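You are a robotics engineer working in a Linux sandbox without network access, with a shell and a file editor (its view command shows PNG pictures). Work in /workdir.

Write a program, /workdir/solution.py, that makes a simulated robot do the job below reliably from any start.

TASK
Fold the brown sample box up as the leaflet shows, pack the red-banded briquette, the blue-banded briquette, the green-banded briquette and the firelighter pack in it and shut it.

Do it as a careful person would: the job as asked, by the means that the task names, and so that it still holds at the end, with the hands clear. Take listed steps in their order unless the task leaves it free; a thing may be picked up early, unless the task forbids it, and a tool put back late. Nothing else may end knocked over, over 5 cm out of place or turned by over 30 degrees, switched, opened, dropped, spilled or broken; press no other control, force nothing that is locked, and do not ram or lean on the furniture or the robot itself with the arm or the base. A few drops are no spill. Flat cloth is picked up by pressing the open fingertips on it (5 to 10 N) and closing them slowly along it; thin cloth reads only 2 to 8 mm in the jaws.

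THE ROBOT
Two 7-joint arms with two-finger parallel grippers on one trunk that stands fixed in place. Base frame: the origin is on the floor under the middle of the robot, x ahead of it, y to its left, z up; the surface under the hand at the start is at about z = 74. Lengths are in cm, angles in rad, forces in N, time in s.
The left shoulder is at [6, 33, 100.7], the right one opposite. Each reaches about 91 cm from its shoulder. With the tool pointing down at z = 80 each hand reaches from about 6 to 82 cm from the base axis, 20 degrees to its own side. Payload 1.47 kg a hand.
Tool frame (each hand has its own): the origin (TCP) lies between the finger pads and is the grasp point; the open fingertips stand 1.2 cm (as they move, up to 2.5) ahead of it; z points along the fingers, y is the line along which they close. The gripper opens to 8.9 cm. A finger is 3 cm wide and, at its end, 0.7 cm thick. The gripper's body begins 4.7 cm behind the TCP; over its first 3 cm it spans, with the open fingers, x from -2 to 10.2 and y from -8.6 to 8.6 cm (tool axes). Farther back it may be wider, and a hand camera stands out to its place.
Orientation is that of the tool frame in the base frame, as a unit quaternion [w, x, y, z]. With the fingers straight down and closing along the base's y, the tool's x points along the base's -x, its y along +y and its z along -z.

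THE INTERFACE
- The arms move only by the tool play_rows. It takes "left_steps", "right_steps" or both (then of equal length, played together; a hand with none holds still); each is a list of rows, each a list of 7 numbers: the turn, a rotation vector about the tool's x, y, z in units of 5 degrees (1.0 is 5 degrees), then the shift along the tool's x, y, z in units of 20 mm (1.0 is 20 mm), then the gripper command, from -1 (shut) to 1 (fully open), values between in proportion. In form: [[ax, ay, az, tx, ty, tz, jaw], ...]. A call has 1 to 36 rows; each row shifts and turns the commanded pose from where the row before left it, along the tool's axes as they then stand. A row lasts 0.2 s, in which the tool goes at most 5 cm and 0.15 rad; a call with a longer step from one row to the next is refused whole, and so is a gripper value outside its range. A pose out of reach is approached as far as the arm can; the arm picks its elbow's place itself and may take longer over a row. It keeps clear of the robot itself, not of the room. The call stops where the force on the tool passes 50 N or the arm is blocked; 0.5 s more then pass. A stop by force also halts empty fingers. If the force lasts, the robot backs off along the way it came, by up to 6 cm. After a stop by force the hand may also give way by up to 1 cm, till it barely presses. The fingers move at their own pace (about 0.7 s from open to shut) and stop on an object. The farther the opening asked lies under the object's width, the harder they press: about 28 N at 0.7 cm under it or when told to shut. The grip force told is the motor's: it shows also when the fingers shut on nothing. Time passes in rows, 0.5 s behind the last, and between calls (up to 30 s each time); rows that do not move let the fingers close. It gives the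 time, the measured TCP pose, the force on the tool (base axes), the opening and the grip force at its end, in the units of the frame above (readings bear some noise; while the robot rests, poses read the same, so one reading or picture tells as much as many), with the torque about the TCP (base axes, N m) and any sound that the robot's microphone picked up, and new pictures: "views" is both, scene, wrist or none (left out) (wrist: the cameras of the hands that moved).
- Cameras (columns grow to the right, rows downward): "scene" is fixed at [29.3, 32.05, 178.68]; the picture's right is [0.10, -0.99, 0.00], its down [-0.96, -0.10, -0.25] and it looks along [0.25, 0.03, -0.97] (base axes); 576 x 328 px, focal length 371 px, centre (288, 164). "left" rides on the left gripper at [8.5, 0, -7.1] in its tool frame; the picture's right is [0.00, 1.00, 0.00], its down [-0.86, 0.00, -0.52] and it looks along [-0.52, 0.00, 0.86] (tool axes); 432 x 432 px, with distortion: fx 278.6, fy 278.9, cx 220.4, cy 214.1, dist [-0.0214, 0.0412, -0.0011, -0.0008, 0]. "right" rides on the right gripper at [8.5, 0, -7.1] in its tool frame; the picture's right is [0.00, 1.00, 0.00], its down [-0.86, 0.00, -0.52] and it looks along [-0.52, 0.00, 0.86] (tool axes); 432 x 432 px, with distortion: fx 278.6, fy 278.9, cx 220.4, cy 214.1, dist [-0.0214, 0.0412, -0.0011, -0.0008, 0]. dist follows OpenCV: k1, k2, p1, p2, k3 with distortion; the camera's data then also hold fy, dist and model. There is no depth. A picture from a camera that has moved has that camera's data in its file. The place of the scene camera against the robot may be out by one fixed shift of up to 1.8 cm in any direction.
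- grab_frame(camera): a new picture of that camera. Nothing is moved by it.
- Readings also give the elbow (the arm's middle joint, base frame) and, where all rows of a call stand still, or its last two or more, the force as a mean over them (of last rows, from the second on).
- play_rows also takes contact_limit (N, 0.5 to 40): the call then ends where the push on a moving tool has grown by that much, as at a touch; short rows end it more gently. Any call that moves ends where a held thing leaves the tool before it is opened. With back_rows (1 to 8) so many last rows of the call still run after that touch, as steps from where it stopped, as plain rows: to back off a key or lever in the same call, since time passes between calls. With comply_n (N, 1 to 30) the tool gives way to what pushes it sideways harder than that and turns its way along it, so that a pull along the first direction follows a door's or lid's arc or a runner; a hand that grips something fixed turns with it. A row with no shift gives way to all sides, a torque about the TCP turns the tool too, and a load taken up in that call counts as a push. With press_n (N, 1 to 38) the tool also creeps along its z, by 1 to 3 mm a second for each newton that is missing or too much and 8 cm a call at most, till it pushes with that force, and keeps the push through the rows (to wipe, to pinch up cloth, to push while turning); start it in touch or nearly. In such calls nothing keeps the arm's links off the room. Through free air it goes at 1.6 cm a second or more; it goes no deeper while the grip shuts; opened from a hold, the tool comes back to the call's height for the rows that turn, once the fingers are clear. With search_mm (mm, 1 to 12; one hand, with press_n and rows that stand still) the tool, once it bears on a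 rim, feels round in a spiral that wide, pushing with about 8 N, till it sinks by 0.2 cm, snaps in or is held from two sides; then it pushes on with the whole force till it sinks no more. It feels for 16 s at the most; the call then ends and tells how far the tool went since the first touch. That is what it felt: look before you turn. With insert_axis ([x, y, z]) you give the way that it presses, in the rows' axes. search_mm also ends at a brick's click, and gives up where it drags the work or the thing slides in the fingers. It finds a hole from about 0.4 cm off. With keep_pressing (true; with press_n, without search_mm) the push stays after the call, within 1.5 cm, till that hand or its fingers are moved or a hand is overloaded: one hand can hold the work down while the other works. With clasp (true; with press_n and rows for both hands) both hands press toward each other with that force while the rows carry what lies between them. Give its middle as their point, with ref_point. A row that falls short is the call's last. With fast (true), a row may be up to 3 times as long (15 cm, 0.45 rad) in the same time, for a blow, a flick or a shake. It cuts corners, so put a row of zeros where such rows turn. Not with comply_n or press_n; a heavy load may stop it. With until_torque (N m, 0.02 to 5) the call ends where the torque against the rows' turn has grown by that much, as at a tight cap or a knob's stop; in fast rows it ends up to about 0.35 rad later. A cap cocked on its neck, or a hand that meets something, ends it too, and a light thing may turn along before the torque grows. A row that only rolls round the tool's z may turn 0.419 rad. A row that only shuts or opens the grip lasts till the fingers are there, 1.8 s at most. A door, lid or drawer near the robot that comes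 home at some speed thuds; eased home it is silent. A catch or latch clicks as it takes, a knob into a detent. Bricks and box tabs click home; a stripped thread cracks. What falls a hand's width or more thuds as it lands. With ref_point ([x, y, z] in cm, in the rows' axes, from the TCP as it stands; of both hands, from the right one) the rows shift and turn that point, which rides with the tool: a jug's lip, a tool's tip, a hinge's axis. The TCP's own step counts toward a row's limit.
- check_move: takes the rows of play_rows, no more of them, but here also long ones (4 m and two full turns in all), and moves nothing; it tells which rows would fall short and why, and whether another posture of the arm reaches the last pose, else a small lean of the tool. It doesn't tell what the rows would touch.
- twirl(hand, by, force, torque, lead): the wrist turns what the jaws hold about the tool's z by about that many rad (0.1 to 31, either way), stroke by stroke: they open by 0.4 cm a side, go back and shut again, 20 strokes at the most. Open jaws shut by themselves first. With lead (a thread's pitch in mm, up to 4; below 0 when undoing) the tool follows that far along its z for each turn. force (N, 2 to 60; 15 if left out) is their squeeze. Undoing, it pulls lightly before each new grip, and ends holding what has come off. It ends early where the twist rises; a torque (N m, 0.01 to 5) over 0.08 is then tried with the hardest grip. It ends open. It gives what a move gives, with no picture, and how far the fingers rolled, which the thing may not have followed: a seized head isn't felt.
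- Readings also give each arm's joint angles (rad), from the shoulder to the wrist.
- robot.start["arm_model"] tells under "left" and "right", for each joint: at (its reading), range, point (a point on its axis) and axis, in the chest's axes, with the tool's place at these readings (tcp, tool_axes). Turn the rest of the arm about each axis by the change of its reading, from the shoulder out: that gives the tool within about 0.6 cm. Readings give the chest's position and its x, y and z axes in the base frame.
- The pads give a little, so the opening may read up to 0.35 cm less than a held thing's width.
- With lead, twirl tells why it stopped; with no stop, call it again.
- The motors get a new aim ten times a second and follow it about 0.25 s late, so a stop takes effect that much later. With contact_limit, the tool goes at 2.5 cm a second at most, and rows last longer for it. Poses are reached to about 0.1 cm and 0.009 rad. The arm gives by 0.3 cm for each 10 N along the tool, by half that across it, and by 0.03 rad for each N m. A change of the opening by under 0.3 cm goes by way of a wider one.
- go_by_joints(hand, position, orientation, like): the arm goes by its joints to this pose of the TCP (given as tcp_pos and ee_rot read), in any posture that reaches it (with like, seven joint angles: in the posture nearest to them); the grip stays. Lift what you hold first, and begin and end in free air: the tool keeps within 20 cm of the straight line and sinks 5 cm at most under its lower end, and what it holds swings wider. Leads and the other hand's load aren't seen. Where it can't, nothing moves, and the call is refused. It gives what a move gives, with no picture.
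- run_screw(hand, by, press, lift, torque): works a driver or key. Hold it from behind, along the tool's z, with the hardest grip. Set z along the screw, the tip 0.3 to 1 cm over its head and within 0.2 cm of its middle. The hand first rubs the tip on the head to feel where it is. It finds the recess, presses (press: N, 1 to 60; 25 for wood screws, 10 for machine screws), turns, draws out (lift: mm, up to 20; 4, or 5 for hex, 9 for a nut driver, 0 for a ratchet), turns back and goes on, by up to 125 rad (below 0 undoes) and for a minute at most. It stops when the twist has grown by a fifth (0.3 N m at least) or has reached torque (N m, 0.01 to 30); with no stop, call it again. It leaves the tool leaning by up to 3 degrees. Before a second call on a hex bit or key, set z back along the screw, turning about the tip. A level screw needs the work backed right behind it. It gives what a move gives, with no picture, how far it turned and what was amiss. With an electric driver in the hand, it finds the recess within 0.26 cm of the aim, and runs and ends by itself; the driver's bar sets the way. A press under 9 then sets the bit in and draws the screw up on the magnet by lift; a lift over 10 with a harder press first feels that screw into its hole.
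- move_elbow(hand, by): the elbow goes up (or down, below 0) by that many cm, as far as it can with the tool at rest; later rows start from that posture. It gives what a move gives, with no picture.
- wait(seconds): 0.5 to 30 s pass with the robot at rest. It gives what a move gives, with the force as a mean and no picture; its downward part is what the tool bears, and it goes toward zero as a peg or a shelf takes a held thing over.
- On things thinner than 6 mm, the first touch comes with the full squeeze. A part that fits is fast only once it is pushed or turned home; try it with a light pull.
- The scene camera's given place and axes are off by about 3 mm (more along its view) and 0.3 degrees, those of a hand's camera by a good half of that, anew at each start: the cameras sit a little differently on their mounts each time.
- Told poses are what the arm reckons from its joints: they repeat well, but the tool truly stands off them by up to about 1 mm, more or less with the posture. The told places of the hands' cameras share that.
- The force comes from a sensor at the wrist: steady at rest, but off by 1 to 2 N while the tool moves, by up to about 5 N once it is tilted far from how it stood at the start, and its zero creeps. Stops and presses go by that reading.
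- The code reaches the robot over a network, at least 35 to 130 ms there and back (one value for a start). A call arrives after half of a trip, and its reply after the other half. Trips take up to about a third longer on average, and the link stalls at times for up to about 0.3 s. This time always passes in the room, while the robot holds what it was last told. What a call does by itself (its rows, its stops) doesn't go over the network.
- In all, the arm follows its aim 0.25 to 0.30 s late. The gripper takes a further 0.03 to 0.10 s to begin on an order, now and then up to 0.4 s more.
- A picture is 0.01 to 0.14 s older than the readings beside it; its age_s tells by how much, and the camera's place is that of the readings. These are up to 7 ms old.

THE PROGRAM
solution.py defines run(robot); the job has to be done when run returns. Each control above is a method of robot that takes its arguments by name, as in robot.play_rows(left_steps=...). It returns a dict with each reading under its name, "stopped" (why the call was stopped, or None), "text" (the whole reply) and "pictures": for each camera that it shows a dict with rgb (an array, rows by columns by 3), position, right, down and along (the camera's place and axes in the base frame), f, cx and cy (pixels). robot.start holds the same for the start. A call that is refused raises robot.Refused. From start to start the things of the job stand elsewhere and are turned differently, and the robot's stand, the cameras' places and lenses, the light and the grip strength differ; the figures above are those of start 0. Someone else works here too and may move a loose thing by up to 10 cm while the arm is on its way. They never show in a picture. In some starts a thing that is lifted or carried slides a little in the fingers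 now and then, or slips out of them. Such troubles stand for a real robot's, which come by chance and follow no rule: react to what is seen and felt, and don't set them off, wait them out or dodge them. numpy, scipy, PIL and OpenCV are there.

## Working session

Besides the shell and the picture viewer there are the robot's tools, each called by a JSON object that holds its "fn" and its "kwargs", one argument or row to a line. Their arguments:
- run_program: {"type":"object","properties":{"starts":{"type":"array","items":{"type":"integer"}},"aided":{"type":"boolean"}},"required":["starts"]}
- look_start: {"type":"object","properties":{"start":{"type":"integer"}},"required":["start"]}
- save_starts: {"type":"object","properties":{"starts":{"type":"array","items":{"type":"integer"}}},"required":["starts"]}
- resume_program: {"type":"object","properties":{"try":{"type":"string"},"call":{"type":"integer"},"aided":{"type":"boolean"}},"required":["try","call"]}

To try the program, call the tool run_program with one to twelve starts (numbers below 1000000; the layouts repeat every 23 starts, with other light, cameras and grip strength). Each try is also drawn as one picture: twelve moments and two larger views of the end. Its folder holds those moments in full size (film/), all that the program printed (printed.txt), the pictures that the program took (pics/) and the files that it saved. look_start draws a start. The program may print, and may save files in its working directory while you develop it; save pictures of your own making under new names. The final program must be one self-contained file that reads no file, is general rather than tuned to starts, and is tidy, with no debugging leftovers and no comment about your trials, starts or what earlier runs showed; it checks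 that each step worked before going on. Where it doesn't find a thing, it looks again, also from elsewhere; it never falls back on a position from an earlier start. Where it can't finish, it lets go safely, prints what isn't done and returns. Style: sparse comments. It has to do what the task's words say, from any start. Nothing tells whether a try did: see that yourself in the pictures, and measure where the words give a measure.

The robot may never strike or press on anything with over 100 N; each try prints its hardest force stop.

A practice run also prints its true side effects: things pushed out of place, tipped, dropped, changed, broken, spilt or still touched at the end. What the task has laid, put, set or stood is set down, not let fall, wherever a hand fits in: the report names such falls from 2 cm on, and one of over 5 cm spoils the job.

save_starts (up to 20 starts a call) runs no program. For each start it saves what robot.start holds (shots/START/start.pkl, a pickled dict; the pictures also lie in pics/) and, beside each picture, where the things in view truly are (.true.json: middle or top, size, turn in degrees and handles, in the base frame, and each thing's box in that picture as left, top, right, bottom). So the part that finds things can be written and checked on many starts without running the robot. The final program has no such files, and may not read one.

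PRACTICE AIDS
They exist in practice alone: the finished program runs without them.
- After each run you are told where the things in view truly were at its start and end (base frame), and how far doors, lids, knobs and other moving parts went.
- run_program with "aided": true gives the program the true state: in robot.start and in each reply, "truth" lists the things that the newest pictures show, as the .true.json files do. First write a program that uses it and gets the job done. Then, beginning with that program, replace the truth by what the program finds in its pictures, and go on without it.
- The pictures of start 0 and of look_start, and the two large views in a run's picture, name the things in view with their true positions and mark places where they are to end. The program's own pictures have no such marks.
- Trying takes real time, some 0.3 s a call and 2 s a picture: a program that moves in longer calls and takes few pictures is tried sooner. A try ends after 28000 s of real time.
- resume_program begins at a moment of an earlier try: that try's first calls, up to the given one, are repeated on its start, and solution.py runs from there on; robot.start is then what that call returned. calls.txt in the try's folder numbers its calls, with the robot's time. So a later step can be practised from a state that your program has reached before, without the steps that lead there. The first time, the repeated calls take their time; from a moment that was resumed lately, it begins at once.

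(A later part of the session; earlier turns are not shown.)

```bash
cd /workdir && cat src/e_job.py
```

```text
class Job(Hands):
    """The steps of the leaflet. Panels are lifted from beneath, where they stand out over the table's edge."""

    def station(self, name):
        front, right, _ = self.table.origin
        x, y, yaw = {"sides": (3.7, 19.5, -90), "front": (np.clip(48 - front, 9, 13.5), min(18.5, 14 - right), -90),
                     "wings": (21.2, 18.5, 90), "pack": (max(49.5 - front, 9), 17.5, 90)}[name]
        return Place(*self.table.point(x, y, 0)[:2], self.table.yaw + yaw)

    def is_at(self, name, along, across=1.5, twist=2.5):
        goal = self.station(name)
        u, v, _ = goal.local(self.box.origin)
        return abs(v) < along and abs(u) < across and abs(wrap(self.box.yaw - goal.yaw)) < twist

    def overhangs(self, box, slack=0.0):
        """Whether the front corners of both sides stand out over the table's edge as they should."""
        corners = [self.table.local(box.point(15 * s, -7, 0)) for s in SIDE]
        return 18.6 - 0.7 * slack < self.table.local(box.origin)[1] < 20.5 + slack and all(
            abs(corner[0] + 3.3) < 0.6 + slack for corner in corners) and abs(wrap(box.yaw - self.table.yaw + 90)) < 10

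    def next_drag(self, box):
        """The point to draw and the place that the blank will reach: drawn off its middle, it turns."""
        goal = self.station("sides")
        twist, middle = wrap(goal.yaw - box.yaw), box.point(MIDDLE)
        shift = (self.table.point(14, 23, 0) if abs(twist) > 45 else goal.point(MIDDLE)) - middle
        shift, spin = shift * min(1, 12 / np.linalg.norm(shift)), np.radians(np.clip(twist, -32, 32))
        plans = []
        for where in block((-4, 0, 4), range(-8, 23, 2), (0,)):
            lever = np.cross(UP, box.way(where - MIDDLE)) / 14 ** 2
            move = shift + lever * 35 ** 2 * (spin - lever @ shift) / (1 + 35 ** 2 * lever @ lever)
            yaw = box.yaw + np.degrees(lever @ move)
            place = Place(*(middle + move - turn(UP, yaw) @ MIDDLE)[:2], yaw)
            ends = box.point(where), place.point(where)
            if all(self.table.local(p)[0] > 7.5 and within_reach(p) for p in ends):
                cost = np.sum((move - shift) ** 2) + (35 * (lever @ move - spin)) ** 2 + np.linalg.norm(lever)
                plans.append((cost, where, place))
        if not plans:
            raise Trouble("the blank is out of reach")
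        return min(plans, key=lambda plan: plan[0])[1:]

    def route(self):
        """Places of the blank on its way to the table's edge."""
        places = [self.box]
        while len(places) < 40 and not self.overhangs(places[-1]):
            a, b = places[-1], self.next_drag(places[-1])[1]
            places += [Place(*p) for p in np.linspace((*a.origin[:2], a.yaw), (*b.origin[:2], b.yaw), 4)[1:]]
        return places

    def make_room(self):
        """Sets aside the things that the blank or the fingers would run into; tells whether there were any."""
        for name in ITEMS:
            if name not in self.items:
                self.find(name)
        swept = [shape for place in self.route()[2:] for shape in solids(place, {})]
        swept.append(self.station("front").points(block((-17.5, 17.5), (-12, 31), (0,))))
        room = clearance(swept)
        names = [name for name, place in self.items.items() if room(footprint(place)) < 0.3]
        for name in names:
            free = clearance(swept + [footprint(place) for other, place in self.items.items() if other != name])
            spots = [Place(*self.table.point(x, y, 0)[:2], 0) for x in range(8, 31, 4) for y in range(42, 80, 3)]
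            spots = {spot: min(free(footprint(spot)), 8) for spot in spots if within_reach(spot.origin)}
            if max(spots.values()) < 2.5:
                raise Trouble("there is no room to turn the blank")
            if not self.still_carried():
                self.locate(name)
                self.pick(name)
            self.put(min(spots, key=lambda spot: np.linalg.norm(spot.origin - self.items[name].origin) - 6 * spots[spot]), 0)
        return bool(names)

    def lay_out(self, slack=0.0):
        """Brings the blank to the table's edge, its front overhanging."""
        for _ in range(16):
            if self.overhangs(self.box, slack):
                return
            self.park("right")
            if not self.make_room():
                self.drag(*self.next_drag(self.box))
            self.look("left", 0, 5, height=26)
        raise Trouble("the blank does not follow the fingers")

    def measure(self, hand):
        self.lay_out(1.0)
        self.park(next(other for other in HANDS if other != hand))
        self.calibrate(hand)

    def enter(self, hand, goal):
        """Goes in along the fingers, beside the edge of a panel."""
        p, R, width = goal
        self.arms.travel(hand, (p - 4.5 * R[:, 2], R, width), 10)
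        self.arms.ease(hand, goal)

    def fold_side(self, s):
        worker, holder = sided(s)
        self.lay_out(0.4)
        self.park(worker)
        self.press(holder, vec(-4.5 * s, 2, CARD), self.box.tool(-UP, (-s, 0, 0)), 15, OPEN)
        self.look(worker, 16 * s, 2, width=0)
        if not self.overhangs(self.box, 0.75):
            raise Trouble("the blank has moved")
        side = Flap(self.box, (10.15 * s, -7, CARD / 2), (s, 0, 0), 4.92, (0, 1, 0))

        def at(t, clear=0.0):
            return side.finger(t, ramp(t, (70, 30), (140, 15)), ramp(t, (60, 2.3), (100, 1.2)), ramp(t, (60, 0), (110, 7)), clear)

        self.enter(worker, at(0, 0.7))
        self.arms.move(worker, *[at(t, -0.2 * (t < 60)) for t in (*range(0, 31, 5), *range(37, 136, 7), *range(140, 181, 5))], step=0.9)
        self.arms.rest(worker, 4)
        self.folds.update({f"{SIDE[s]} side": 85, f"{SIDE[s]} front ear": -37, f"{SIDE[s]} back ear": -37})
        self.arms.move(worker, at(150), at(130), at(110), (at(100)[0] + self.box.way(2.5 * s, 0, 3), None), step=1.5)
        self.check(worker, 14 * s, 2, f"{SIDE[s]} side", 85, 72)

    def hold_side(self, s):
        """Pinches a side and slides the box in from the table's edge, where both hands reach round it."""
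        holder, worker = sided(s)
        if self.holding[holder] != "side":
            self.park(worker)
            self.release(holder)
            self.look(holder, 6 * s, 2)
            self.pinch(holder, "side", (10.15 * s, 3.5), (0, 1, 0), 5.5, (1.25 * s, 0, 0))
        if not self.is_at("front", 1.2):
            goal = self.station("front")
            self.carry(holder, goal, wrap(goal.yaw - self.box.yaw), press_n=3)

    def check_ear(self, hand, s, name, expected):
        """A folded ear no longer shows in the box's outline."""
        self.check(hand, 14 * s, 2, name, expected, -10)
        self.folds[name] = expected

    def fold_ear(self, s, end):
        worker, name = sided(s)[0], f"{SIDE[s]} {'back' if end > 0 else 'front'} ear"
        self.hold_side(-s)
        self.look(worker, 14 * s, 2, width=0)
        box, side = self.box, np.clip(self.folds[f"{SIDE[s]} side"], 75, 85)
        crease, flat, inward = vec(s * cos(side), 0, sin(side)), vec(0, end, 0), vec(-s * sin(side), 0, cos(side))

        def at(t, lift=0.0):
            along, back = flat * cos(t) + inward * sin(t), flat * sin(t) - inward * cos(t)
            behind = 1.5 * abs(sin(t)) + 1.1 * abs(cos(t)) + CARD / 2
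            where = (10.15 * s, 7.07 * end, CARD / 2) + 3.8 * along + behind * back + (lift + ramp(t, (0, 2.6), (60, 1.2))) * crease
            return box.pose(where, box.tool(-crease, (0, 1, 0)), TIP, 0)

        self.arms.travel(worker, at(-48, 4), 10)
        self.arms.ease(worker, at(-48))
        self.arms.move(worker, *[at(t) for t in (*range(-20, 150, 10), 150, 150, 150)], step=1)
        self.arms.rest(worker, 2)
        self.folds[name] = 77
        self.arms.move(worker, at(125), at(100), at(85), at(75, 5.5), step=1.5)
        self.check_ear(worker, s, name, 77)

    def roll_front_wall(self):
        """Raises the front wall, rolls its top over the ears and clamps the inner wall against it."""
        self.hold_side(-1)
        self.look("right", 12, -2, width=0)
        arms, box, camera = self.arms, self.box, (-1, 0, 0)
        wall, held = Flap(box, (0, -7.4, CARD / 2), (0, -1, 0), 10.2, camera), arms.pose("left")[0]
        start = np.clip(14.5 - box.origin[1], -2, 2)

        def lift(t, clear):
            return wall.finger(t, ramp(t, (60, 30), (90, 10)), 2.3, ramp(t, (60, start), (85, -5)), clear)

        def roll(t):
            top = min(0.8 * t, 88)
            inner = Flap(box, (0, -7.4 + 0.67 * sin(top), 5.07 + 0.67 * cos(top)), UP, 4.6, camera, (0, 1, 0))
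            return inner.finger(t, ramp(t, (0, 80), (60, 90)), 1.2, -5)

        def tool(tilt):
            return box.tool((0, sin(tilt), -cos(tilt)), camera)

        def jaws(t, tilt, width=None, radius=3.3):
            v, z = -6.73 + radius * sin(t) - CARD / 2 * cos(t), 5.07 + radius * cos(t) + CARD / 2 * sin(t)
            width = width or (v + 7.6) / cos(tilt)
            return box.pose((5, v, z), tool(tilt), (0, width / 2, tip_reach(width)), width)

        def clamp(v, tilt, z, width=0.0):
            return box.pose((5, v, z), tool(tilt), TIP, width)

        self.enter("right", lift(0, 0.8))
        arms.move("right", *[lift(t, -0.25 * (t < 60)) for t in range(0, 96, 5)], step=1)
        self.folds.update({"front wall": 55, "wall top": 45})
        arms.move("right", *[roll(t) for t in (*range(15, 90, 8), *range(90, 121, 5), 120, 120, 110, 100, 90)], step=0.4)
        box = self.box = Place(*(box.origin + arms.pose("left")[0] - held)[:2], box.yaw)
        arms.move("right", *[jaws(90, 0, width) for width in np.arange(0.5, 5.6, 0.5)])
        arms.move("right", jaws(90, 15, 5.5), jaws(90, 25, 5.5), jaws(95, 25),
                  *[jaws(t, ramp(t, (110, 25), (155, 0)), None, ramp(t, (100, 3.5), (150, 4.3))) for t in range(100, 157, 7)],
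                  step=0.4, spin=4)
        arms.move("right", *[clamp(-6.6, -8, 0.25, 2.2)] * 2, step=0.3, spin=3)
        for v, tilt, z in [(-7.5, -8, 0.45), *[(-7.4, tilt, 0.85) for tilt in (-3, 2, 7, 12)]] * 3:
            arms.move("right", *[clamp(v, tilt, z)] * 3, step=0.3, spin=3)
            if arms.width("right") < 1.1:
                break
        else:
            raise Trouble("the inner wall did not go home")
        arms.rest("right", 2, width=3)
        arms.move("right", clamp(-8.9, 12, 7, 3), box.pose((14, -7, 10), tool(0)))
        walls = ("front wall", "wall top", "inner wall", "left side", "right side", "left front ear", "right front ear")
        self.folds.update(dict.fromkeys(walls, 90))
        self.fast.update(walls)

    def press_wall_top(self, u, force):
        self.press("right", vec(u, -7.1, 5.3), self.box.tool(-UP, (1, 0, 0)), force)

    def lock_tabs(self):
        self.hold_side(-1)
        self.look("right", 12, 0)
        for u, force in ((5.3, 18), (5.3, 28), (9, 28)):
            self.press_wall_top(u, force)
            if self.arms.heard.count("click") >= 2:
                return
        raise Trouble("the tabs did not click home")

    def set_back_ear(self, s):
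        """Squeezes a back ear against its side, so that it stays square and the back wall passes it."""
        worker, name = sided(s)[0], f"{SIDE[s]} back ear"
        if s > 0:
            self.release("right")
            self.hold_side(-1)
        elif not self.holding["right"]:
            self.look("right", 12, 0)
            self.press_wall_top(5.3, 16)
        self.release(worker)
        self.look(worker, 14 * s, 2)

        def at(v, z, width, out=0.4):
            return self.box.pose((s * (10.3 + out - width / 2), v, z), self.box.tool(-UP, (0, 1, 0)), (0, 0, tip_reach(width)), width)

        self.arms.travel(worker, at(10.8, 6.5, 3.5), 10)
        self.arms.ease(worker, at(10.8, 2.4, 3.5))
        self.arms.move(worker, at(3, 2.4, 3.5), *[at(3, 2.4, width, 0.05) for width in (3, 2.5, 2, *[1.5] * 6)], step=1.2)
        self.arms.move(worker, *[at(3, 2.4, width) for width in (2.5, 3.5, 4.5, 4.5)], at(3, 7, 4.5), step=1.5)
        self.check_ear(worker, s, name, 91)
        self.fast.add(name)

    def bring(self, name):
        """Carries the box by its front wall, the lid lifted and swinging round to the right."""
        goal = self.station(name)
        for _ in range(4):
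            self.park("right")
            if self.holding["left"] != "front wall":
                self.look("left", 0, 2)
                self.pinch("left", "front wall", (0, -7.07), (-1, 0, 0), 4)
            if not self.is_at(name, 0.3, 0.5, 1.0):
                self.carry("left", goal, wrap(goal.yaw - self.box.yaw + 90) - 90, 12, carrying=True)
            self.look("right", -16, 14, width=0)
            if self.is_at(name, 0.7):
                return
        raise Trouble("the box does not follow the hand")

    def hook(self, t, edge, radius, depth, clear=0.0):
        """The waypoint for the right fingertip under the edge of the lid, with the back wall at this angle."""
        tilt = ramp(t, (30, 48), (60, 60))
        R = self.box.tool((sin(tilt), 0, -cos(tilt)), (0, -1, 0))
        corner = TIP + (1.5, 1.2 * np.sign(R[2, 1]), -depth)
        return self.box.pose((-edge - clear, 7.4 + radius * cos(t), radius * sin(t)), R, corner, 0)

    def raise_back_wall(self, name):
        """Tips the box so that a finger gets under the lid, and swings the back wall up."""
        self.bring(name)
        arms, box, edge = self.arms, self.box, 9.85 if "left wing" in self.folds else 13.5
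        (p, R), front = arms.pose("left"), box.point(0, -7.55, 0)

        def tipped(angle):
            tilt = turn(box.way(1, 0, 0), angle)
            return front + tilt @ (p - front) + min(0.5, angle / 10) * UP, tilt @ R

        def at(t, clear=0.0):
            return self.hook(t, edge, 9.2, ramp(t, (30, 3.2), (60, 2.5)), clear)

        arms.travel("right", at(30, 4), 16)
        arms.move("left", tipped(6), tipped(12), step=1, carrying=True)
        arms.ease("right", at(30))
        arms.move("left", tipped(6), tipped(0), step=1, spin=3)
        arms.rest("left", 7, press_n=14, keep_pressing=True)
        self.folds["back wall"] = 33
        arms.move("right", *[at(t) for t in (*range(35, 96, 5), 96, 96, 96, 89, 82, 75)], at(70, 1.5), at(70, 4.5), step=2)
        self.check("right", -16, 8, "back wall", 33, 15)

    def hold_lid(self, hand):
        """Lays the lid down on the table again and holds it there."""
        u, start = -5 if hand == "right" else 5.5, self.folds["back wall"] + 12

        def at(t):
            where = u, 7.4 + 10 * cos(t) - 0.6 * sin(t), CARD + 10 * sin(t) + 0.6 * cos(t)
            return self.box.pose(where, self.box.tool((ramp(t, (0, 0), (40, -0.07 * u)), 0, -1), (np.sign(u), 0, 0)), TIP, 0)

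        self.release(hand)
        self.arms.travel(hand, at(start + 15), 20)
        self.arms.move(hand, *[at(t) for t in np.linspace(start, 0, int(start / 7) + 2)], step=1.5)
        self.holding[hand], self.folds["back wall"] = "lid", 0
        self.fast.add("back wall")
        self.arms.rest(hand, 9, press_n=22, keep_pressing=True)

    def ready_lid(self, s):
        """One hand holds the lid down and the other, on this side of the box, looks at it."""
        worker, holder = sided(-s)
        if not self.is_at("wings", 0.9, 2.5, 3):
            self.bring("wings")
        if self.holding[holder] != "lid":
            if self.holding[worker] == "lid":
                self.park(worker)
            self.hold_lid(holder)
        self.release(worker)
        self.look(worker, 16 * s, 14, width=0)
        return worker

    def fold_wing(self, s):
        worker, name = self.ready_lid(s), f"{SIDE[s]} wing"
        beyond = np.clip(self.table.local(self.box.point(15 * s, 0, 0))[0] + 2.2, 23.5, 24.4)
        wing = Flap(self.box, (9.68 * s, beyond, CARD / 2), (s, 0, 0), 4.15, (0, -1, 0))

        def at(t, clear=0.0):
            return wing.finger(t, ramp(t, (70, 30), (140, 15)), ramp(t, (60, 2.2), (100, 1.1)), ramp(t, (60, 0), (110, 4.7)), clear)

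        self.enter(worker, at(0, 0.7))
        self.arms.move(worker, *[at(t, -0.2 * (t < 60)) for t in (*range(0, 61, 6), *range(67, 136, 8), 142, 150, 158, 165)], step=0.9)
        self.arms.move(worker, *[at(170)] * 6)
        self.folds[name] = 89
        self.arms.move(worker, *[at(t) for t in (150, 130, 110, 90)], (at(80)[0] + self.box.way(2 * s, 0, 3), None), step=1.5)
        self.check(worker, 14 * s, 16, name, 90, 75)
        self.folds[name] = 90
        self.fast.add(name)

    def fold_flap(self):
        worker = self.ready_lid(-1)
        flap = Flap(self.box, (-6.2, 26.18, CARD / 2), (0, 1, 0), 3.97, (1, 0, 0))

        def at(t, clear=0.0):
            return flap.finger(t, ramp(t, (90, 24), (140, 15)), ramp(t, (60, 2.2), (100, 1.1)), 0, clear)

        self.enter(worker, at(0, 0.7))
        self.arms.move(worker, *[at(t, -0.2 * (t < 60)) for t in (*range(0, 61, 6), *range(67, 148, 8), 153, 153, 153)], step=0.9)
        self.folds["flap"] = 66
        self.arms.move(worker, *[at(t) for t in (128, 108, 88, 68)], (at(55)[0] + self.box.way(0, 1, 4), None), step=1.5)
        self.arms.shift(worker, self.box.way(-14, 0, 0))
        self.check(worker, -16, 18, "flap", 66, 50)

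    def look_inside(self):
        return self.note_items(self.look("left", 0, -2, height=24, width=OPEN))

    def line_up(self, names):
        """Rolls the briquettes into a close row that leaves room for the lid's wing."""
        for _ in range(8):
            off = {name: SLOTS[name] - self.box.local(self.items[name].origin)[0] for name in names if self.in_box(name)}
            due = [name for name in off if off[name] < -0.5] + [name for name in reversed(off) if off[name] > 1.0]
            if not due:
                return
            by = np.clip(off[due[0]], -1.4, 1.2)
            self.roll(due[0], self.box.yaw + (0 if by > 0 else 180), abs(by))
            self.look_inside()

    def pack(self, name):
        """Lays a thing in the box with room for the fingers beside it. One that has dropped in is laid anew."""
        self.park("right")
        self.release("left")
        if not self.still_carried():
            self.locate(name)
        if not (self.in_box(name) and name in self.packed):
            if self.in_box(name):
                self.packed.add(name)
            if not self.carried:
                self.pick(name)
            row = [self.box.local(self.items[other].origin)[0] for other in ITEMS if self.in_box(other)]
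            u = min(max(row, default=-11.5) + 5.1, 6.4)
            self.arms.travel("left", (self.box.point(20, 0.2, 9.5), downward(self.box.yaw - 90)), 9.5, carrying=True)
            self.put(Place(*self.box.point(u, 0.2, 0)[:2], self.box.yaw - 90), CARD)
            self.packed.add(name)
        if name not in self.look_inside() or not self.in_box(name):
            raise Trouble(f"the {name} is not seen in the box")
        self.line_up([other for other in SLOTS if other in self.packed])

    def shut(self):
        """Swings the lid over against the left hand, which then tucks the flap in."""
        self.release("left")
        self.look_inside()
        arms, box = self.arms, self.box
        corners = vec(*[(x, s * y, z) for x in (-1.5, 1.5) for s in (-1, 1) for y, z in ((0.6, 0), (1.2, -1.05))])

        def stop(clear):
            return box.pose((-2, -7.6 - clear, 4), box.tool((0, sin(20), -cos(20)), (0, -1, 0)), (-1.5, 0, 1.2), OPEN)

        def tuck(v):
            return box.pose((-0.5, v, 5.55), box.tool(-UP, (0, -1, 0)), (-1.5, 0, 1.2), OPEN)

        def back(t, clear=0.0):
            return self.hook(t, 9.85, ramp(t, (30, 9.2), (70, 12.9)), ramp(t, (30, 3.2), (60, 2.8)), clear)

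        def lid(t, depth=0.0):
            along, tilt, out = ramp(t, (23, 5.5), (90, 8)), ramp(t, (40, 52), (70, 60)), vec(0, sin(t), cos(t))
            R = box.tool((sin(tilt), 0, -cos(tilt)), (0, -1, 0))
            off = CARD / 2 - depth - np.min(corners @ R.T @ box.way(out))
            return box.pose((-7, 7.4 - along * cos(t), 5.07 + along * sin(t)) + off * out, R, TIP, 0)

        arms.travel("left", stop(1.5), 10)
        arms.move("left", stop(0), step=1)
        arms.travel("right", back(22, 4), 16)
        arms.ease("right", back(22))
        arms.move("right", *[back(t) for t in range(27, 86, 5)], step=2.2)
        self.folds.update({"back wall": 90, "lid": 90, "flap": 90})
        arms.move("right", *[lid(t) for t in (*range(90, 29, -5), 26, 23, 23)], step=0.6, contact_limit=15)
        arms.move("left", stop(1), tuck(-9.8), step=2)
        arms.move("left", tuck(-6.1), tuck(-6.1), step=0.3)
        for angles, v in (((20, 17, 15), -6.2), ((13, 11, 9), -6.7), ((6, 3), -7.5)):
            paths = {"right": arms.path("right", [lid(t) for t in angles], 0.3), "left": arms.path("left", [tuck(v)])}
            if arms.play(paths) or np.linalg.norm(arms.force("right")) > 16:
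                raise Trouble("the lid is caught")
        arms.shift("left", box.way(0, -2, 1), step=1)
        arms.move("right", lid(0), *[lid(0, 0.8)] * 4, step=0.2)
        arms.shift("right", 9 * UP, step=1)
        self.park("left")
        self.check("right", -14, 0, "lid", 90, 85, yaw=-90, height=17, width=OPEN)

    def steps(self):
        return [("laying out the blank", self.lay_out), *[("measuring the blank", partial(self.measure, hand)) for hand in HANDS],
                *[(f"the {SIDE[s]} side", partial(self.fold_side, s)) for s in (1, -1)],
                *[(f"the {SIDE[s]} {word} ear", partial(self.fold_ear, s, end))
                  for s in (-1, 1) for end, word in ((1, "back"), (-1, "front"))],
                ("the front wall", self.roll_front_wall), ("the tabs", self.lock_tabs),
                *[(f"squaring the {SIDE[s]} back ear", partial(self.set_back_ear, s)) for s in (1, -1)],
                ("the back wall", partial(self.raise_back_wall, "wings")),
                *[(f"the {SIDE[s]} wing", partial(self.fold_wing, s)) for s in (1, -1)], ("the flap", self.fold_flap),
                ("raising the lid", partial(self.raise_back_wall, "pack")),
                *[(f"packing the {name}", partial(self.pack, name)) for name in ITEMS], ("shutting the lid", self.shut)]

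    def attempt(self, step):
        """Does a step; after trouble, takes the hands away, looks at the box and begins that step again."""
        for tries in range(4):
            try:
                if tries:
                    self.withdraw()
                    self.look("left", 0, 4, [name for name in self.folds if name not in self.fast], height=27)
                return step()
            except (Trouble, self.arms.robot.Refused) as trouble:
                reason = str(trouble)
                print("Trouble:", reason)
        raise Trouble(reason)


def run(robot):
    job = Job(robot)
    todo = job.steps()
    try:
        job.survey()
        while todo:
            job.attempt(todo[0][1])
            del todo[0]
    except (Trouble, robot.Refused) as trouble:
        print(f"Stopped: {trouble}. Not done: {', '.join(title for title, _ in todo)}.")
    if job.table:
        with suppress(Trouble, robot.Refused):
            job.withdraw()
```

```bash
cd /workdir && cat src/a_core.py src/d_fold.py
```

```text
import re
from contextlib import suppress
from functools import partial

import cv2
import numpy as np
from scipy import ndimage, optimize
from scipy.spatial.transform import Rotation

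HANDS = ("left", "right")
SHOULDER = {"left": np.array([6.0, 33.0]), "right": np.array([6.0, -33.0])}
TABLE = 74.0
OPEN = 8.9
CARD = 0.3
UP = np.array([0.0, 0.0, 1.0])
TIP = np.array([0.0, 0.0, 2.45])
MIDDLE = np.array([0.0, 6.0, 0.0])
GRIP = 1.0
SIDE = {1: "right", -1: "left"}


class Trouble(Exception):
    """A step that did not work out."""


def vec(*values):
    return np.array(values, float)


def sided(s):
    """The hand on this side of the robot, and the other one."""
    return SIDE[s], SIDE[-s]


def unit(v):
    v = np.asarray(v, float)
    return v / np.linalg.norm(v)


def sin(deg):
    return np.sin(np.radians(deg))


def cos(deg):
    return np.cos(np.radians(deg))


def wrap(deg, period=360.0):
    return (deg + period / 2) % period - period / 2


def heading(v):
    return float(np.degrees(np.arctan2(v[1], v[0])))


def ramp(x, *pairs):
    return float(np.interp(x, *zip(*pairs)))


def turn(axis, deg):
    return Rotation.from_rotvec(unit(axis) * np.radians(deg)).as_matrix()


def axes(z, x):
    """Tool axes with the fingers along z and the camera side toward x."""
    z = unit(z)
    x = unit(np.asarray(x, float) - z * np.dot(x, z))
    return np.column_stack([x, np.cross(z, x), z])


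def downward(yaw):
    return axes(-UP, (cos(yaw), sin(yaw), 0))


def within_reach(point):
    """Whether the left hand can work here with its fingers straight down."""
    return np.linalg.norm(point[:2] - SHOULDER["left"]) < 67


def tip_reach(width):
    """How far the fingertips stand ahead of the TCP at this opening."""
    return np.sqrt(5.5 ** 2 - (width / 2 - 0.85) ** 2) - 2.98


class Place:
    """A level frame on the table: u across, v along, z up from the table top."""

    def __init__(self, x, y, yaw):
        self.origin, self.yaw, self.R = vec(x, y, TABLE), float(yaw), turn(UP, yaw)

    def point(self, *p):
        return self.origin + self.R @ np.ravel(p)

    def points(self, many):
        return self.origin + many @ self.R.T

    def way(self, *d):
        return self.R @ np.ravel(d)

    def local(self, p):
        return (np.asarray(p) - self.origin) @ self.R

    def tool(self, z, x):
        return axes(self.way(z), self.way(x))

    def pose(self, where, R, on_tool=(0, 0, 0), width=None):
        """The waypoint that puts a point of the tool at a place in this frame."""
        return self.point(where) - R @ np.asarray(on_tool, float), R, width


class Arms:
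    """Turns waypoints into rows and keeps track of the commanded poses."""

    def __init__(self, robot):
        self.robot, self.last, self.heard = robot, robot.start, ""
        self.aim = {h: self.pose(h) for h in HANDS}
        self.gap = {h: float(np.clip(self.width(h), 0, OPEN)) for h in HANDS}
        self.pressed = dict.fromkeys(HANDS, False)

    def pose(self, hand):
        w, x, y, z = self.last[hand + "_ee_rot"]
        return vec(*self.last[hand + "_tcp_pos"]), Rotation.from_quat([x, y, z, w]).as_matrix()

    def force(self, hand):
        return vec(*self.last[hand + "_ft_force"])

    def width(self, hand):
        return float(self.last[hand + "_grip_width"])

    def path(self, hand, way, step=4.0, spin=8.0):
        """One (position, axes, opening) for each row along the waypoints."""
        (p, R), gap, path = self.aim[hand], self.gap[hand], []
        for point in way:
            P = p if point[0] is None else np.asarray(point[0], float)
            Q = R if point[1] is None else point[1]
            goal = gap if len(point) < 3 or point[2] is None else point[2]
            twist = Rotation.from_matrix(R.T @ Q).as_rotvec()
            n = int(np.ceil(max(np.linalg.norm(P - p) / step, np.degrees(np.linalg.norm(twist)) / spin,
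                                abs(goal - gap) / 2.5, 1) - 1e-6))
            for t in np.arange(1, n + 1) / n:
                path.append((p + (P - p) * t, R @ Rotation.from_rotvec(twist * t).as_matrix(), gap + (goal - gap) * t))
            p, R, gap = P, Q, goal
        return path

    def rows(self, hand, path):
        (p, R), rows = self.aim[hand], []
        for P, Q, gap in path:
            twist = np.degrees(Rotation.from_matrix(R.T @ Q).as_rotvec())
            rows.append([float(a) for a in (*twist / 5, *(P - p) @ R / 2, np.clip(gap / OPEN * 2 - 1, -1, 1))])
            p, R = P, Q
        return rows

    def play(self, paths, carrying=False, **options):
        """Plays paths for one or both hands; returns why they were stopped, or None."""
        while any(paths.values()):
            n = min(36, max(map(len, paths.values())))
            part = {h: (p + [p[-1]] * n)[:n] for h, p in paths.items() if p}
            self.note(self.robot.play_rows(**{h + "_steps": self.rows(h, p) for h, p in part.items()}, **options))
            stopped = self.last["stopped"]
            row = re.search(r"row (\d+)", stopped or "")
            done = min(n, int(row[1])) if row else n
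            for hand, path in part.items():
                p, R, self.gap[hand] = path[done - 1]
                miss, load = np.linalg.norm(p - self.pose(hand)[0]), np.linalg.norm(self.force(hand))
                adrift = self.last["stopped"] or "press_n" in options or (miss > 0.25 and load < 2)
                self.aim[hand] = self.pose(hand) if adrift else (p, R)
                if not (stopped or "press_n" in options or self.pressed[hand]) and miss > 1.8 + 0.09 * load:
                    self.aim[hand] = self.pose(hand)
                    stopped = f"the {hand} hand fell {miss:.1f} cm short"
                self.pressed[hand] = "press_n" in options
            if not stopped:
                paths = {h: p[n:] for h, p in paths.items()}
            elif "held thing left" in stopped and not carrying:
                paths = {h: self.path(h, (part[h] + paths[h][n:])[done - 1:], 4.9, 8.5) for h in part}
            else:
                return stopped
        return None

    def note(self, reply):
        self.last = reply
        self.heard += reply["text"]

    def move(self, hand, *way, step=4.0, spin=8.0, **options):
        stopped = self.play({hand: self.path(hand, way, step, spin)}, **options)
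        if stopped:
            raise Trouble(stopped)

    def shift(self, hand, by, width=None, **options):
        self.move(hand, (self.aim[hand][0] + by, None, width), **options)

    def rest(self, hand, rows=3, width=None, **options):
        self.move(hand, *[(None, None, self.gap[hand] if width is None else width)] * rows, **options)

    def ease(self, hand, *way, limit=5.0, **options):
        """Moves slowly where nothing should be in the way."""
        self.move(hand, *way, step=0.5, contact_limit=limit, **options)

    def touch(self, hand, by, limit=3.0, step=0.2):
        """Feels along a line; tells whether something was met."""
        path = self.path(hand, [(self.aim[hand][0] + by, None)], step)
        return bool(self.play({hand: path}, contact_limit=limit))

    def joints(self, hand):
        return vec(*self.last[hand + "_joint angles"])

    def posture(self, hand, p, R):
        """Joint angles for a pose, with the elbow upright over the line from shoulder to wrist."""
        model, side = self.robot.start["arm_model"][hand], -1 if hand == "left" else 1
        chest, frame = vec(*self.last["chest position"]), np.array(self.last["chest axes"])
        bearing = heading(p[:2] - 15 * R[:2, 2] - SHOULDER[hand])
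        seed = np.radians([side * bearing, 0, 0, 100, 0, 90, side * wrap(bearing - self.lean(R)[1])])

        def error(q):
            P, Q = vec(*model["tcp"]), Rotation.from_matrix(np.transpose(model["tool_axes"]))
            for axis, point, angle in list(zip(model["axis"], model["point"], q - model["at"]))[::-1]:
                spin = Rotation.from_rotvec(vec(*axis) * angle)
                P, Q = spin.apply(P - point) + point, spin * Q
            return np.r_[P - frame @ (p - chest), 20 * (Q * Rotation.from_matrix(frame @ R).inv()).as_rotvec(), q[2]]

        low, high = np.transpose(model["range"]) + [[0.1], [-0.1]]
        return optimize.least_squares(error, np.clip(seed, low + 0.01, high - 0.01), bounds=(low, high), max_nfev=40).x

    def straighten(self, hand, p, R):
        """Goes by joints to a pose in free air, unless the arm is there in a good posture."""
        like = self.posture(hand, p, R)
        if np.abs(like - self.joints(hand)).max() > 0.45 or np.linalg.norm(p - self.pose(hand)[0]) > 1.0:
            x, y, z, w = Rotation.from_matrix(R).as_quat()
            try:
                self.note(self.robot.go_by_joints(hand=hand, position=p.tolist(), orientation=[w, x, y, z],
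                                                  like=like.tolist()))
            except self.robot.Refused:
                return
            self.aim[hand] = self.pose(hand)

    @staticmethod
    def lean(R):
        """A tool's tilt from straight down, and the yaw of its camera."""
        lean = Rotation.align_vectors([R[:, 2]], [-UP])[0]
        return lean.as_rotvec(), heading(lean.inv().apply(R[:, 0]))

    def across(self, hand, P, Q):
        """Waypoints straight to a pose, rolling the way that the wrist allows."""
        p, R = self.aim[hand]
        (lean0, yaw0), (lean1, yaw1) = self.lean(R), self.lean(Q)
        near0 = heading(p[:2] - 15 * R[:2, 2] - SHOULDER[hand])
        near0 += np.degrees(self.joints(hand)[6]) * (1 if hand == "left" else -1)
        near1 = heading(P[:2] - 15 * Q[:2, 2] - SHOULDER[hand])
        yaw0, yaw1 = near0 + wrap(yaw0 - near0), near1 + wrap(yaw1 - near1)
        angle = np.hypot(yaw1 - yaw0, np.degrees(np.linalg.norm(lean1 - lean0)))
        n = int(np.ceil(max(np.linalg.norm(P - p) / 4.5, angle / 7.8, 1)))
        return [(p + (P - p) * t, Rotation.from_rotvec(lean0 + (lean1 - lean0) * t).as_matrix()
                 @ downward(yaw0 + (yaw1 - yaw0) * t)) for t in np.arange(1, n + 1) / n]

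    def travel(self, hand, goal, height=14.0, **options):
        """Up, across at no less than this height, and down to a waypoint."""
        (p, R), (P, Q), width = self.aim[hand], goal[:2], goal[2] if len(goal) > 2 else None
        top = vec(P[0], P[1], max(P[2], TABLE + height))

        def go(way):
            stopped = self.play({hand: self.path(hand, way, 4.6, 8.4)}, **options)
            if stopped and ("short" not in stopped or self.pose(hand)[0][2] < TABLE + 9):
                raise Trouble(stopped)
            return stopped

        if p[2] < TABLE + height - 0.1:
            go([(vec(p[0], p[1], TABLE + height), R)])
        stopped = go(self.across(hand, top, Q) + [(top, Q, width)])
        self.straighten(hand, top, Q)
        if np.linalg.norm(P - self.aim[hand][0]) > 0.05 or stopped:
            self.move(hand, (top, Q, width), (P, Q), **options)

    def picture(self, camera):
        self.note(self.robot.wait(seconds=0.5))
        return self.robot.grab_frame(camera=camera)["pictures"][camera]


class Flap:
    """A panel that swings about a crease from `flat` toward `up`, pushed from behind by shut fingers."""

    def __init__(self, box, crease, flat, length, camera, up=UP):
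        self.box, self.crease, self.length = box, vec(*crease), length
        self.flat, self.up, self.camera = vec(*flat), vec(*up), vec(*camera)

    def ways(self, angle):
        """Along the panel, and out of its back."""
        return self.flat * cos(angle) + self.up * sin(angle), self.flat * sin(angle) - self.up * cos(angle)

    def finger(self, angle, tilt, depth, slide=0.0, clear=0.0):
        """The waypoint for this angle, with the tip `depth` past the edge and `slide` toward the camera."""
        along, back = self.ways(angle)
        z = -self.up * cos(tilt) - self.flat * sin(tilt)
        ahead = self.up * sin(tilt) - self.flat * cos(tilt)
        if angle + tilt < 90:
            tip = self.length * along + CARD / 2 * back + depth * z - 1.2 * ahead
        else:
            corners = [0.6 * ahead, -0.6 * ahead, 1.2 * ahead - 1.05 * z, -1.2 * ahead - 1.05 * z]
            tip = (self.length - depth) * along + (CARD / 2 - min(c @ back for c in corners)) * back
        where = self.crease + tip + slide * self.camera + clear * self.flat
        return self.box.pose(where, self.box.tool(z, self.camera), TIP, 0)
```

```bash
cd /workdir && cat src/c_hands.py
```

```text
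class Sight:
    """Keeps track of the table, the box, its creases and the things to pack."""

    def __init__(self, robot):
        self.arms, self.mounts = Arms(robot), dict(zip(HANDS, np.zeros((2, 6))))
        self.table = self.box = self.white = self.corner_shots = None
        self.folds, self.fast, self.items, self.packed = {}, set(), {}, set()
        self.holding, self.carried = dict.fromkeys(HANDS), None

    def shot(self, hand):
        shot = Shot(self.arms.picture(hand), self.mounts[hand])
        for h in HANDS:
            p, R = self.arms.pose(h)
            load = [block((-5.5, 5.5), (-2.1, 2.1), (-0.8, 3.8))] if h == "left" and self.carried else []
            shot.hide([p + corners @ R.T for corners in gripper(np.clip(self.arms.width(h), 0, OPEN), h != hand) + load])
        return shot

    def view(self, hand, point, yaw=0.0, width=None):
        """A picture from above a point, or from as near to it as the arm reaches well."""
        out = point[:2] - SHOULDER[hand]
        point = vec(*SHOULDER[hand] + unit(out) * np.clip(np.linalg.norm(out), 28, 66), point[2])
        self.arms.travel(hand, (point, downward(yaw), width), min(18, point[2] - TABLE))
        return self.shot(hand)

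    def hide_wood(self, shot):
        """Masks the table beside the grey one, which may have the colour of card."""
        shot.hide([self.table.points(block((x, x + 10), (-16, 0.3), (0,))) for x in range(-20, 60, 10)])

    def survey(self):
        """Finds the table's corner and the blank."""
        shots = [self.shot(hand) for hand in HANDS]
        for x, y in ((42, 0), (54, 10), (34, -10), (None, None)):
            self.table = find_corner(shots)
            guesses = search_box(shots, Place(50, 18, -90), {}, 24, 180, 2, 4)
            fit = max((Fit(shots, box, {}, reaches=(20, 12, 7, 4)) for box in guesses), key=lambda fit: fit.hits)
            if self.table and fit.hits > 50 and fit.share > 0.3:
                self.box, self.corner_shots = fit.box, shots
                self.note_items(shots[0])
                return
            if x is not None:
                shots = [self.view("left", vec(x, y + 42, 106)), self.view("right", vec(x, y, 106))]
        raise Trouble("the table or the blank was not found")

    def calibrate(self, hand):
        """Finds how a camera sits on its mount, from the flat blank seen in three directions."""
        point, mount = self.box.point(0, 4, 24), self.mounts[hand]
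        bearing = heading(point[:2] - SHOULDER[hand])
        shots = [self.view(hand, point, bearing + yaw, OPEN) for yaw in (115, 0, -115)]
        for shot in shots:
            self.hide_wood(shot)
        fit = Fit(shots, self.box, {}, mounts=[mount])
        if fit.share < 0.6 or np.abs(mount).max() > 0.9:
            mount[:] = 0
            raise Trouble("the pictures of the blank disagree")
        self.box, self.table = fit.box, find_corner(self.corner_shots) or self.table

    def fit(self, shot, creases=()):
        """Brings the box's place and folds up to date from a picture; tells whether that was possible."""
        def near(box, **options):
            folds = dict(self.folds)
            for name in creases:
                folds[name] = gauge(shot, box, folds, name)
            unseen = {name for name in folds if "ear" in name and folds[name] > 20}
            return Fit([shot], box, folds, [name for name in folds if name not in self.fast | unseen], **options)

        self.hide_wood(shot)
        fit = near(self.box, held=any(self.holding.values()))
        if not fit.sure:
            guesses = search_box([shot], self.box, self.folds, 14, 45)
            fit = max((near(box, reaches=(20, 12, 7, 4)) for box in guesses), key=lambda fit: fit.hits)
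        if fit.sure:
            self.box, self.folds = fit.box, fit.folds
        return fit.sure

    def look(self, hand, u, v, creases=(), yaw=0.0, height=23.0, width=None):
        """Finds the box from above a place on it, or else from higher up."""
        aside = 1 if hand == "left" else -1
        for shift in ((0, 0, 0), (-6, 2 * aside, 7), (7, 5 * aside, 9)):
            shot = self.view(hand, self.box.point(u, v, height) + shift, yaw, width)
            if self.fit(shot, creases):
                return shot
        raise Trouble("the box was not found")

    def check(self, hand, u, v, name, expected, least, **options):
        """Makes sure that a crease has stayed folded."""
        self.folds[name] = expected
        self.look(hand, u, v, [name], **options)
        if self.folds[name] < least:
            raise Trouble(f"the {name} stands at {self.folds[name]:.0f} degrees")

    def note_items(self, shot):
        """Notes the things that a picture of the left hand shows, and returns their names."""
        if self.white is None:
            bare = self.table.points(grid(np.arange(2, 35), np.arange(35, 75)))
            self.white = vec(*[np.nanmedian(shot.at(shot.logs[..., k], bare)) for k in range(3)])
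        seen = {name: place for name in ITEMS if (place := find_item(shot, name, self.table, self.white))}
        self.items.update(seen)
        return set(seen)

    def find(self, name):
        """Looks for a thing from one place after the other."""
        spots = [self.items[name].origin] if name in self.items else []
        spots += [self.box.origin] + [self.table.point(x, y, 0) for x, y in ((10, 48), (30, 50), (14, 70), (30, 22), (8, 5))]
        for spot in spots:
            if name in self.note_items(self.view("left", spot + 27 * UP, width=OPEN)):
                return
        raise Trouble(f"the {name} was not found")


class Hands(Sight):
    """Holds and moves the box and the things to pack."""

    def release(self, hand):
        hold, self.holding[hand] = self.holding[hand], None
        if hold in ("side", "front wall"):
            self.arms.shift(hand, 0.4 * UP)
            self.arms.rest(hand, 2, width=3.5)
        if hold == "lid":
            self.fast.discard("back wall")
        if hold:
            self.arms.shift(hand, 8 * UP)

    def park(self, hand):
        self.release(hand)
        self.arms.travel(hand, (self.table.point(6, 54 if hand == "left" else -12, 22), downward(0)), 16)

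    def withdraw(self):
        """Takes both hands back along their fingers and out of the way."""
        for hand in sorted(HANDS, key=lambda hand: bool(self.holding[hand])):
            p, R = self.arms.aim[hand] = self.arms.pose(hand)
            if not self.holding[hand] and p[2] < TABLE + 16:
                gripping = self.arms.width(hand) > self.arms.gap[hand] + 0.2 and not (hand == "left" and self.carried)
                self.arms.rest(hand, 2, width=self.arms.width(hand) + 1.5 if gripping else None)
                self.arms.play({hand: self.arms.path(hand, [(p - 7 * R[:, 2], R)], 1.5)})
            self.park(hand)

    def bear_down(self, hand, hold, force, depth=1.6, width=None):
        if not self.arms.touch(hand, -depth * UP):
            raise Trouble("the box was not felt")
        self.holding[hand] = hold
        self.arms.rest(hand, 7, width=width, press_n=force, keep_pressing=True)

    def press(self, hand, where, R, force, width=0.0):
        """Holds the box down with the fingertips."""
        def at(lift):
            return self.box.pose(where + lift * UP, R, (0, 0, tip_reach(width)), width)

        self.release(hand)
        self.arms.travel(hand, at(max(6.5 - where[2], 2)), 10)
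        self.arms.ease(hand, at(0.9))
        self.bear_down(hand, "press", force)

    def pinch(self, hand, wall, where, camera, width, lean=(0, 0, 0)):
        """Takes an upright wall between the fingers, their tips pressing on the table or the base."""
        def at(offset, z, w):
            return self.box.pose(vec(*where, z) + offset, self.box.tool(-UP, camera), (0, 0, tip_reach(w)), w)

        self.release(hand)
        self.arms.travel(hand, at(lean, 6.5, width), 10)
        self.arms.ease(hand, at(lean, 1.0, width))
        self.arms.move(hand, *[at(0, 0.9, 1.2 if wall == "side" else 1.6)] * 2, step=1.5)
        self.bear_down(hand, wall, 12, 1.2, width=0)
        if abs(self.arms.width(hand) - (0.2 if wall == "side" else 0.95)) > 0.35:
            raise Trouble(f"the {wall} is not between the fingers")

    def carry(self, hand, goal, twist, pitch=0.0, **options):
        """Takes the pinched box to a place, tipped about its front edge if the lid has to clear something."""
        box, edge, (p, R) = self.box, vec(0, -7.55, 0), self.arms.pose(hand)
        self.arms.aim[hand] = p, R

        def at(t, tip):
            place, tilt = Place(*(box.origin + (goal.origin - box.origin) * t)[:2], box.yaw + twist * t), turn((1, 0, 0), tip)
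            return place.point(edge + tilt @ (box.local(p) - edge) + min(0.5, tip / 10) * UP), place.R @ tilt @ box.R.T @ R

        shares = np.linspace(0, 1, int(abs(twist) / 6) + 2)
        try:
            self.arms.move(hand, at(0, pitch / 2), *[at(t, pitch) for t in shares], at(1, pitch / 2), at(1, 0), step=2, **options)
        finally:
            P, Q = self.arms.pose(hand)
            turned = heading(Q[:, 0]) - heading(R[:, 0])
            self.box = Place(*(P - turn(UP, turned) @ (p - box.origin))[:2], wrap(box.yaw + turned))
        self.arms.rest(hand, 6, press_n=12, keep_pressing=True)

    def drag(self, where, goal):
        """Draws a point of the blank along under the pressed fingertips; it slips, so the hand goes farther."""
        way, twist = goal.point(where) - self.box.point(where), goal.yaw - self.box.yaw
        stroke, bearing = 1.25 * way + 0.3 * unit(way), heading(self.box.point(where)[:2] - SHOULDER["left"])
        R = downward(bearing + wrap(heading(way) - bearing, 180) - twist / 2)
        self.press("left", self.box.local(self.box.point(where) - (stroke - way) / 2) + CARD * UP, R, 8, OPEN)
        p, R = self.arms.pose("left")
        self.arms.move("left", (p + stroke, turn(UP, twist) @ R), step=1.2, spin=3, press_n=8, keep_pressing=True)
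        self.release("left")
        self.box = goal

    def grasp_yaw(self, name):
        bearing = heading(self.items[name].origin[:2] - SHOULDER["left"])
        return bearing + wrap(self.items[name].yaw - bearing, 180)

    def locate(self, name):
        """Takes a close look at a thing, from where the hand would go down to it."""
        for _ in range(4):
            if name not in self.items:
                self.find(name)
            before = self.items[name]
            if name not in self.note_items(self.view("left", before.point(0, 0, 14), self.grasp_yaw(name), OPEN)):
                self.find(name)
            elif np.linalg.norm(self.items[name].origin - before.origin) < 2.5:
                return
        raise Trouble(f"the {name} does not lie still")

    def in_box(self, name):
        if name not in self.items or name == self.carried:
            return False
        u, v, _ = np.abs(self.box.local(self.items[name].origin))
        return u < 9.5 and v < 6

    def floor(self, name):
        return CARD if self.in_box(name) else 0.0

    def walls(self):
        return [shape for shape in solids(self.box, self.folds) if shape[:, 2].max() > TABLE + 2]

    def roll(self, name, yaw, by):
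        """Rolls a thing toward this direction under the fingertips, which go twice as far."""
        place, room = Place(*self.items[name].origin[:2], yaw), clearance(self.walls())
        start = next((x for x in (-by / 2, -by / 4) if room(place.points(block((x - 1.5, x + 1.5), (-2, 2), (0,)))) > 0.3), 0)
        bearing = heading(place.origin[:2] - SHOULDER["left"])
        R, top = downward(bearing + wrap(yaw - bearing, 180)), self.floor(name) + ITEMS[name][2]
        self.arms.travel("left", place.pose((start, 0, top + 3), R, (0, 0, tip_reach(3)), 3), 10)
        if not self.arms.touch("left", -3.7 * UP, 2, 0.4):
            raise Trouble(f"the {name} was not felt")
        self.arms.rest("left", 3, press_n=3.5, keep_pressing=True)
        self.arms.move("left", (self.arms.aim["left"][0] + place.way(2 * by, 0, 0), None), *[(None, None)] * 2,
                       step=0.3, press_n=3.5, keep_pressing=True)
        self.arms.shift("left", 0.6 * UP, step=0.2)
        self.arms.shift("left", 6 * UP)

    def gaps(self, name):
        """The free room on either side of a thing."""
        room = clearance(self.walls() + [footprint(place) for other, place in self.items.items() if other != name])
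        return [room(self.items[name].points(block((-1.5, 1.5), (1.8 * s,), (0,)))) for s in (-1, 1)]

    def pick(self, name):
        """Takes a thing by its middle, first rolling it clear if the fingers have no room."""
        for _ in range(3):
            right, left = self.gaps(name)
            if min(right, left) > 1.7 or right + left < 3.6:
                break
            self.roll(name, self.items[name].yaw + (90 if left > right else -90), 1.2)
            self.locate(name)
        place, R, floor = self.items[name], downward(self.grasp_yaw(name)), self.floor(name)
        width = np.clip(2 * min(self.gaps(name)) + 0.4, 4.2, 6.5)

        def at(lift, w):
            return place.point(0, 0, floor + GRIP + lift + tip_reach(w)), R, w

        self.arms.travel("left", at(5, width), 10)
        self.arms.ease("left", at(0.3, width), limit=4)
        self.arms.move("left", at(0, 4.2), *[(None, None, 2.5)] * 3)
        if abs(self.arms.width("left") - ITEMS[name][1]) > 0.35:
            raise Trouble(f"the {name} is not between the fingers")
        self.carried = name

    def still_carried(self):
        if self.carried and self.arms.width("left") < 3.0:
            self.carried = None
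        return bool(self.carried)

    def put(self, place, floor):
        """Sets the carried thing down by feel."""
        def at(lift):
            return place.point(0, 0, floor + GRIP + lift + tip_reach(3.5)), downward(place.yaw)

        self.arms.travel("left", at(6), 9.5, carrying=True)
        if not self.still_carried():
            raise Trouble("the thing has slipped out")
        self.arms.ease("left", at(1.2), limit=4, carrying=True)
        if not self.arms.touch("left", -2 * UP, 4, 0.3):
            raise Trouble("nothing was felt under the thing")
        self.arms.rest("left", 3, width=self.arms.width("left") + 0.7)
        self.items[self.carried], self.carried = Place(*self.arms.pose("left")[0][:2], place.yaw), None
        self.arms.shift("left", 7 * UP, step=1.5)
```

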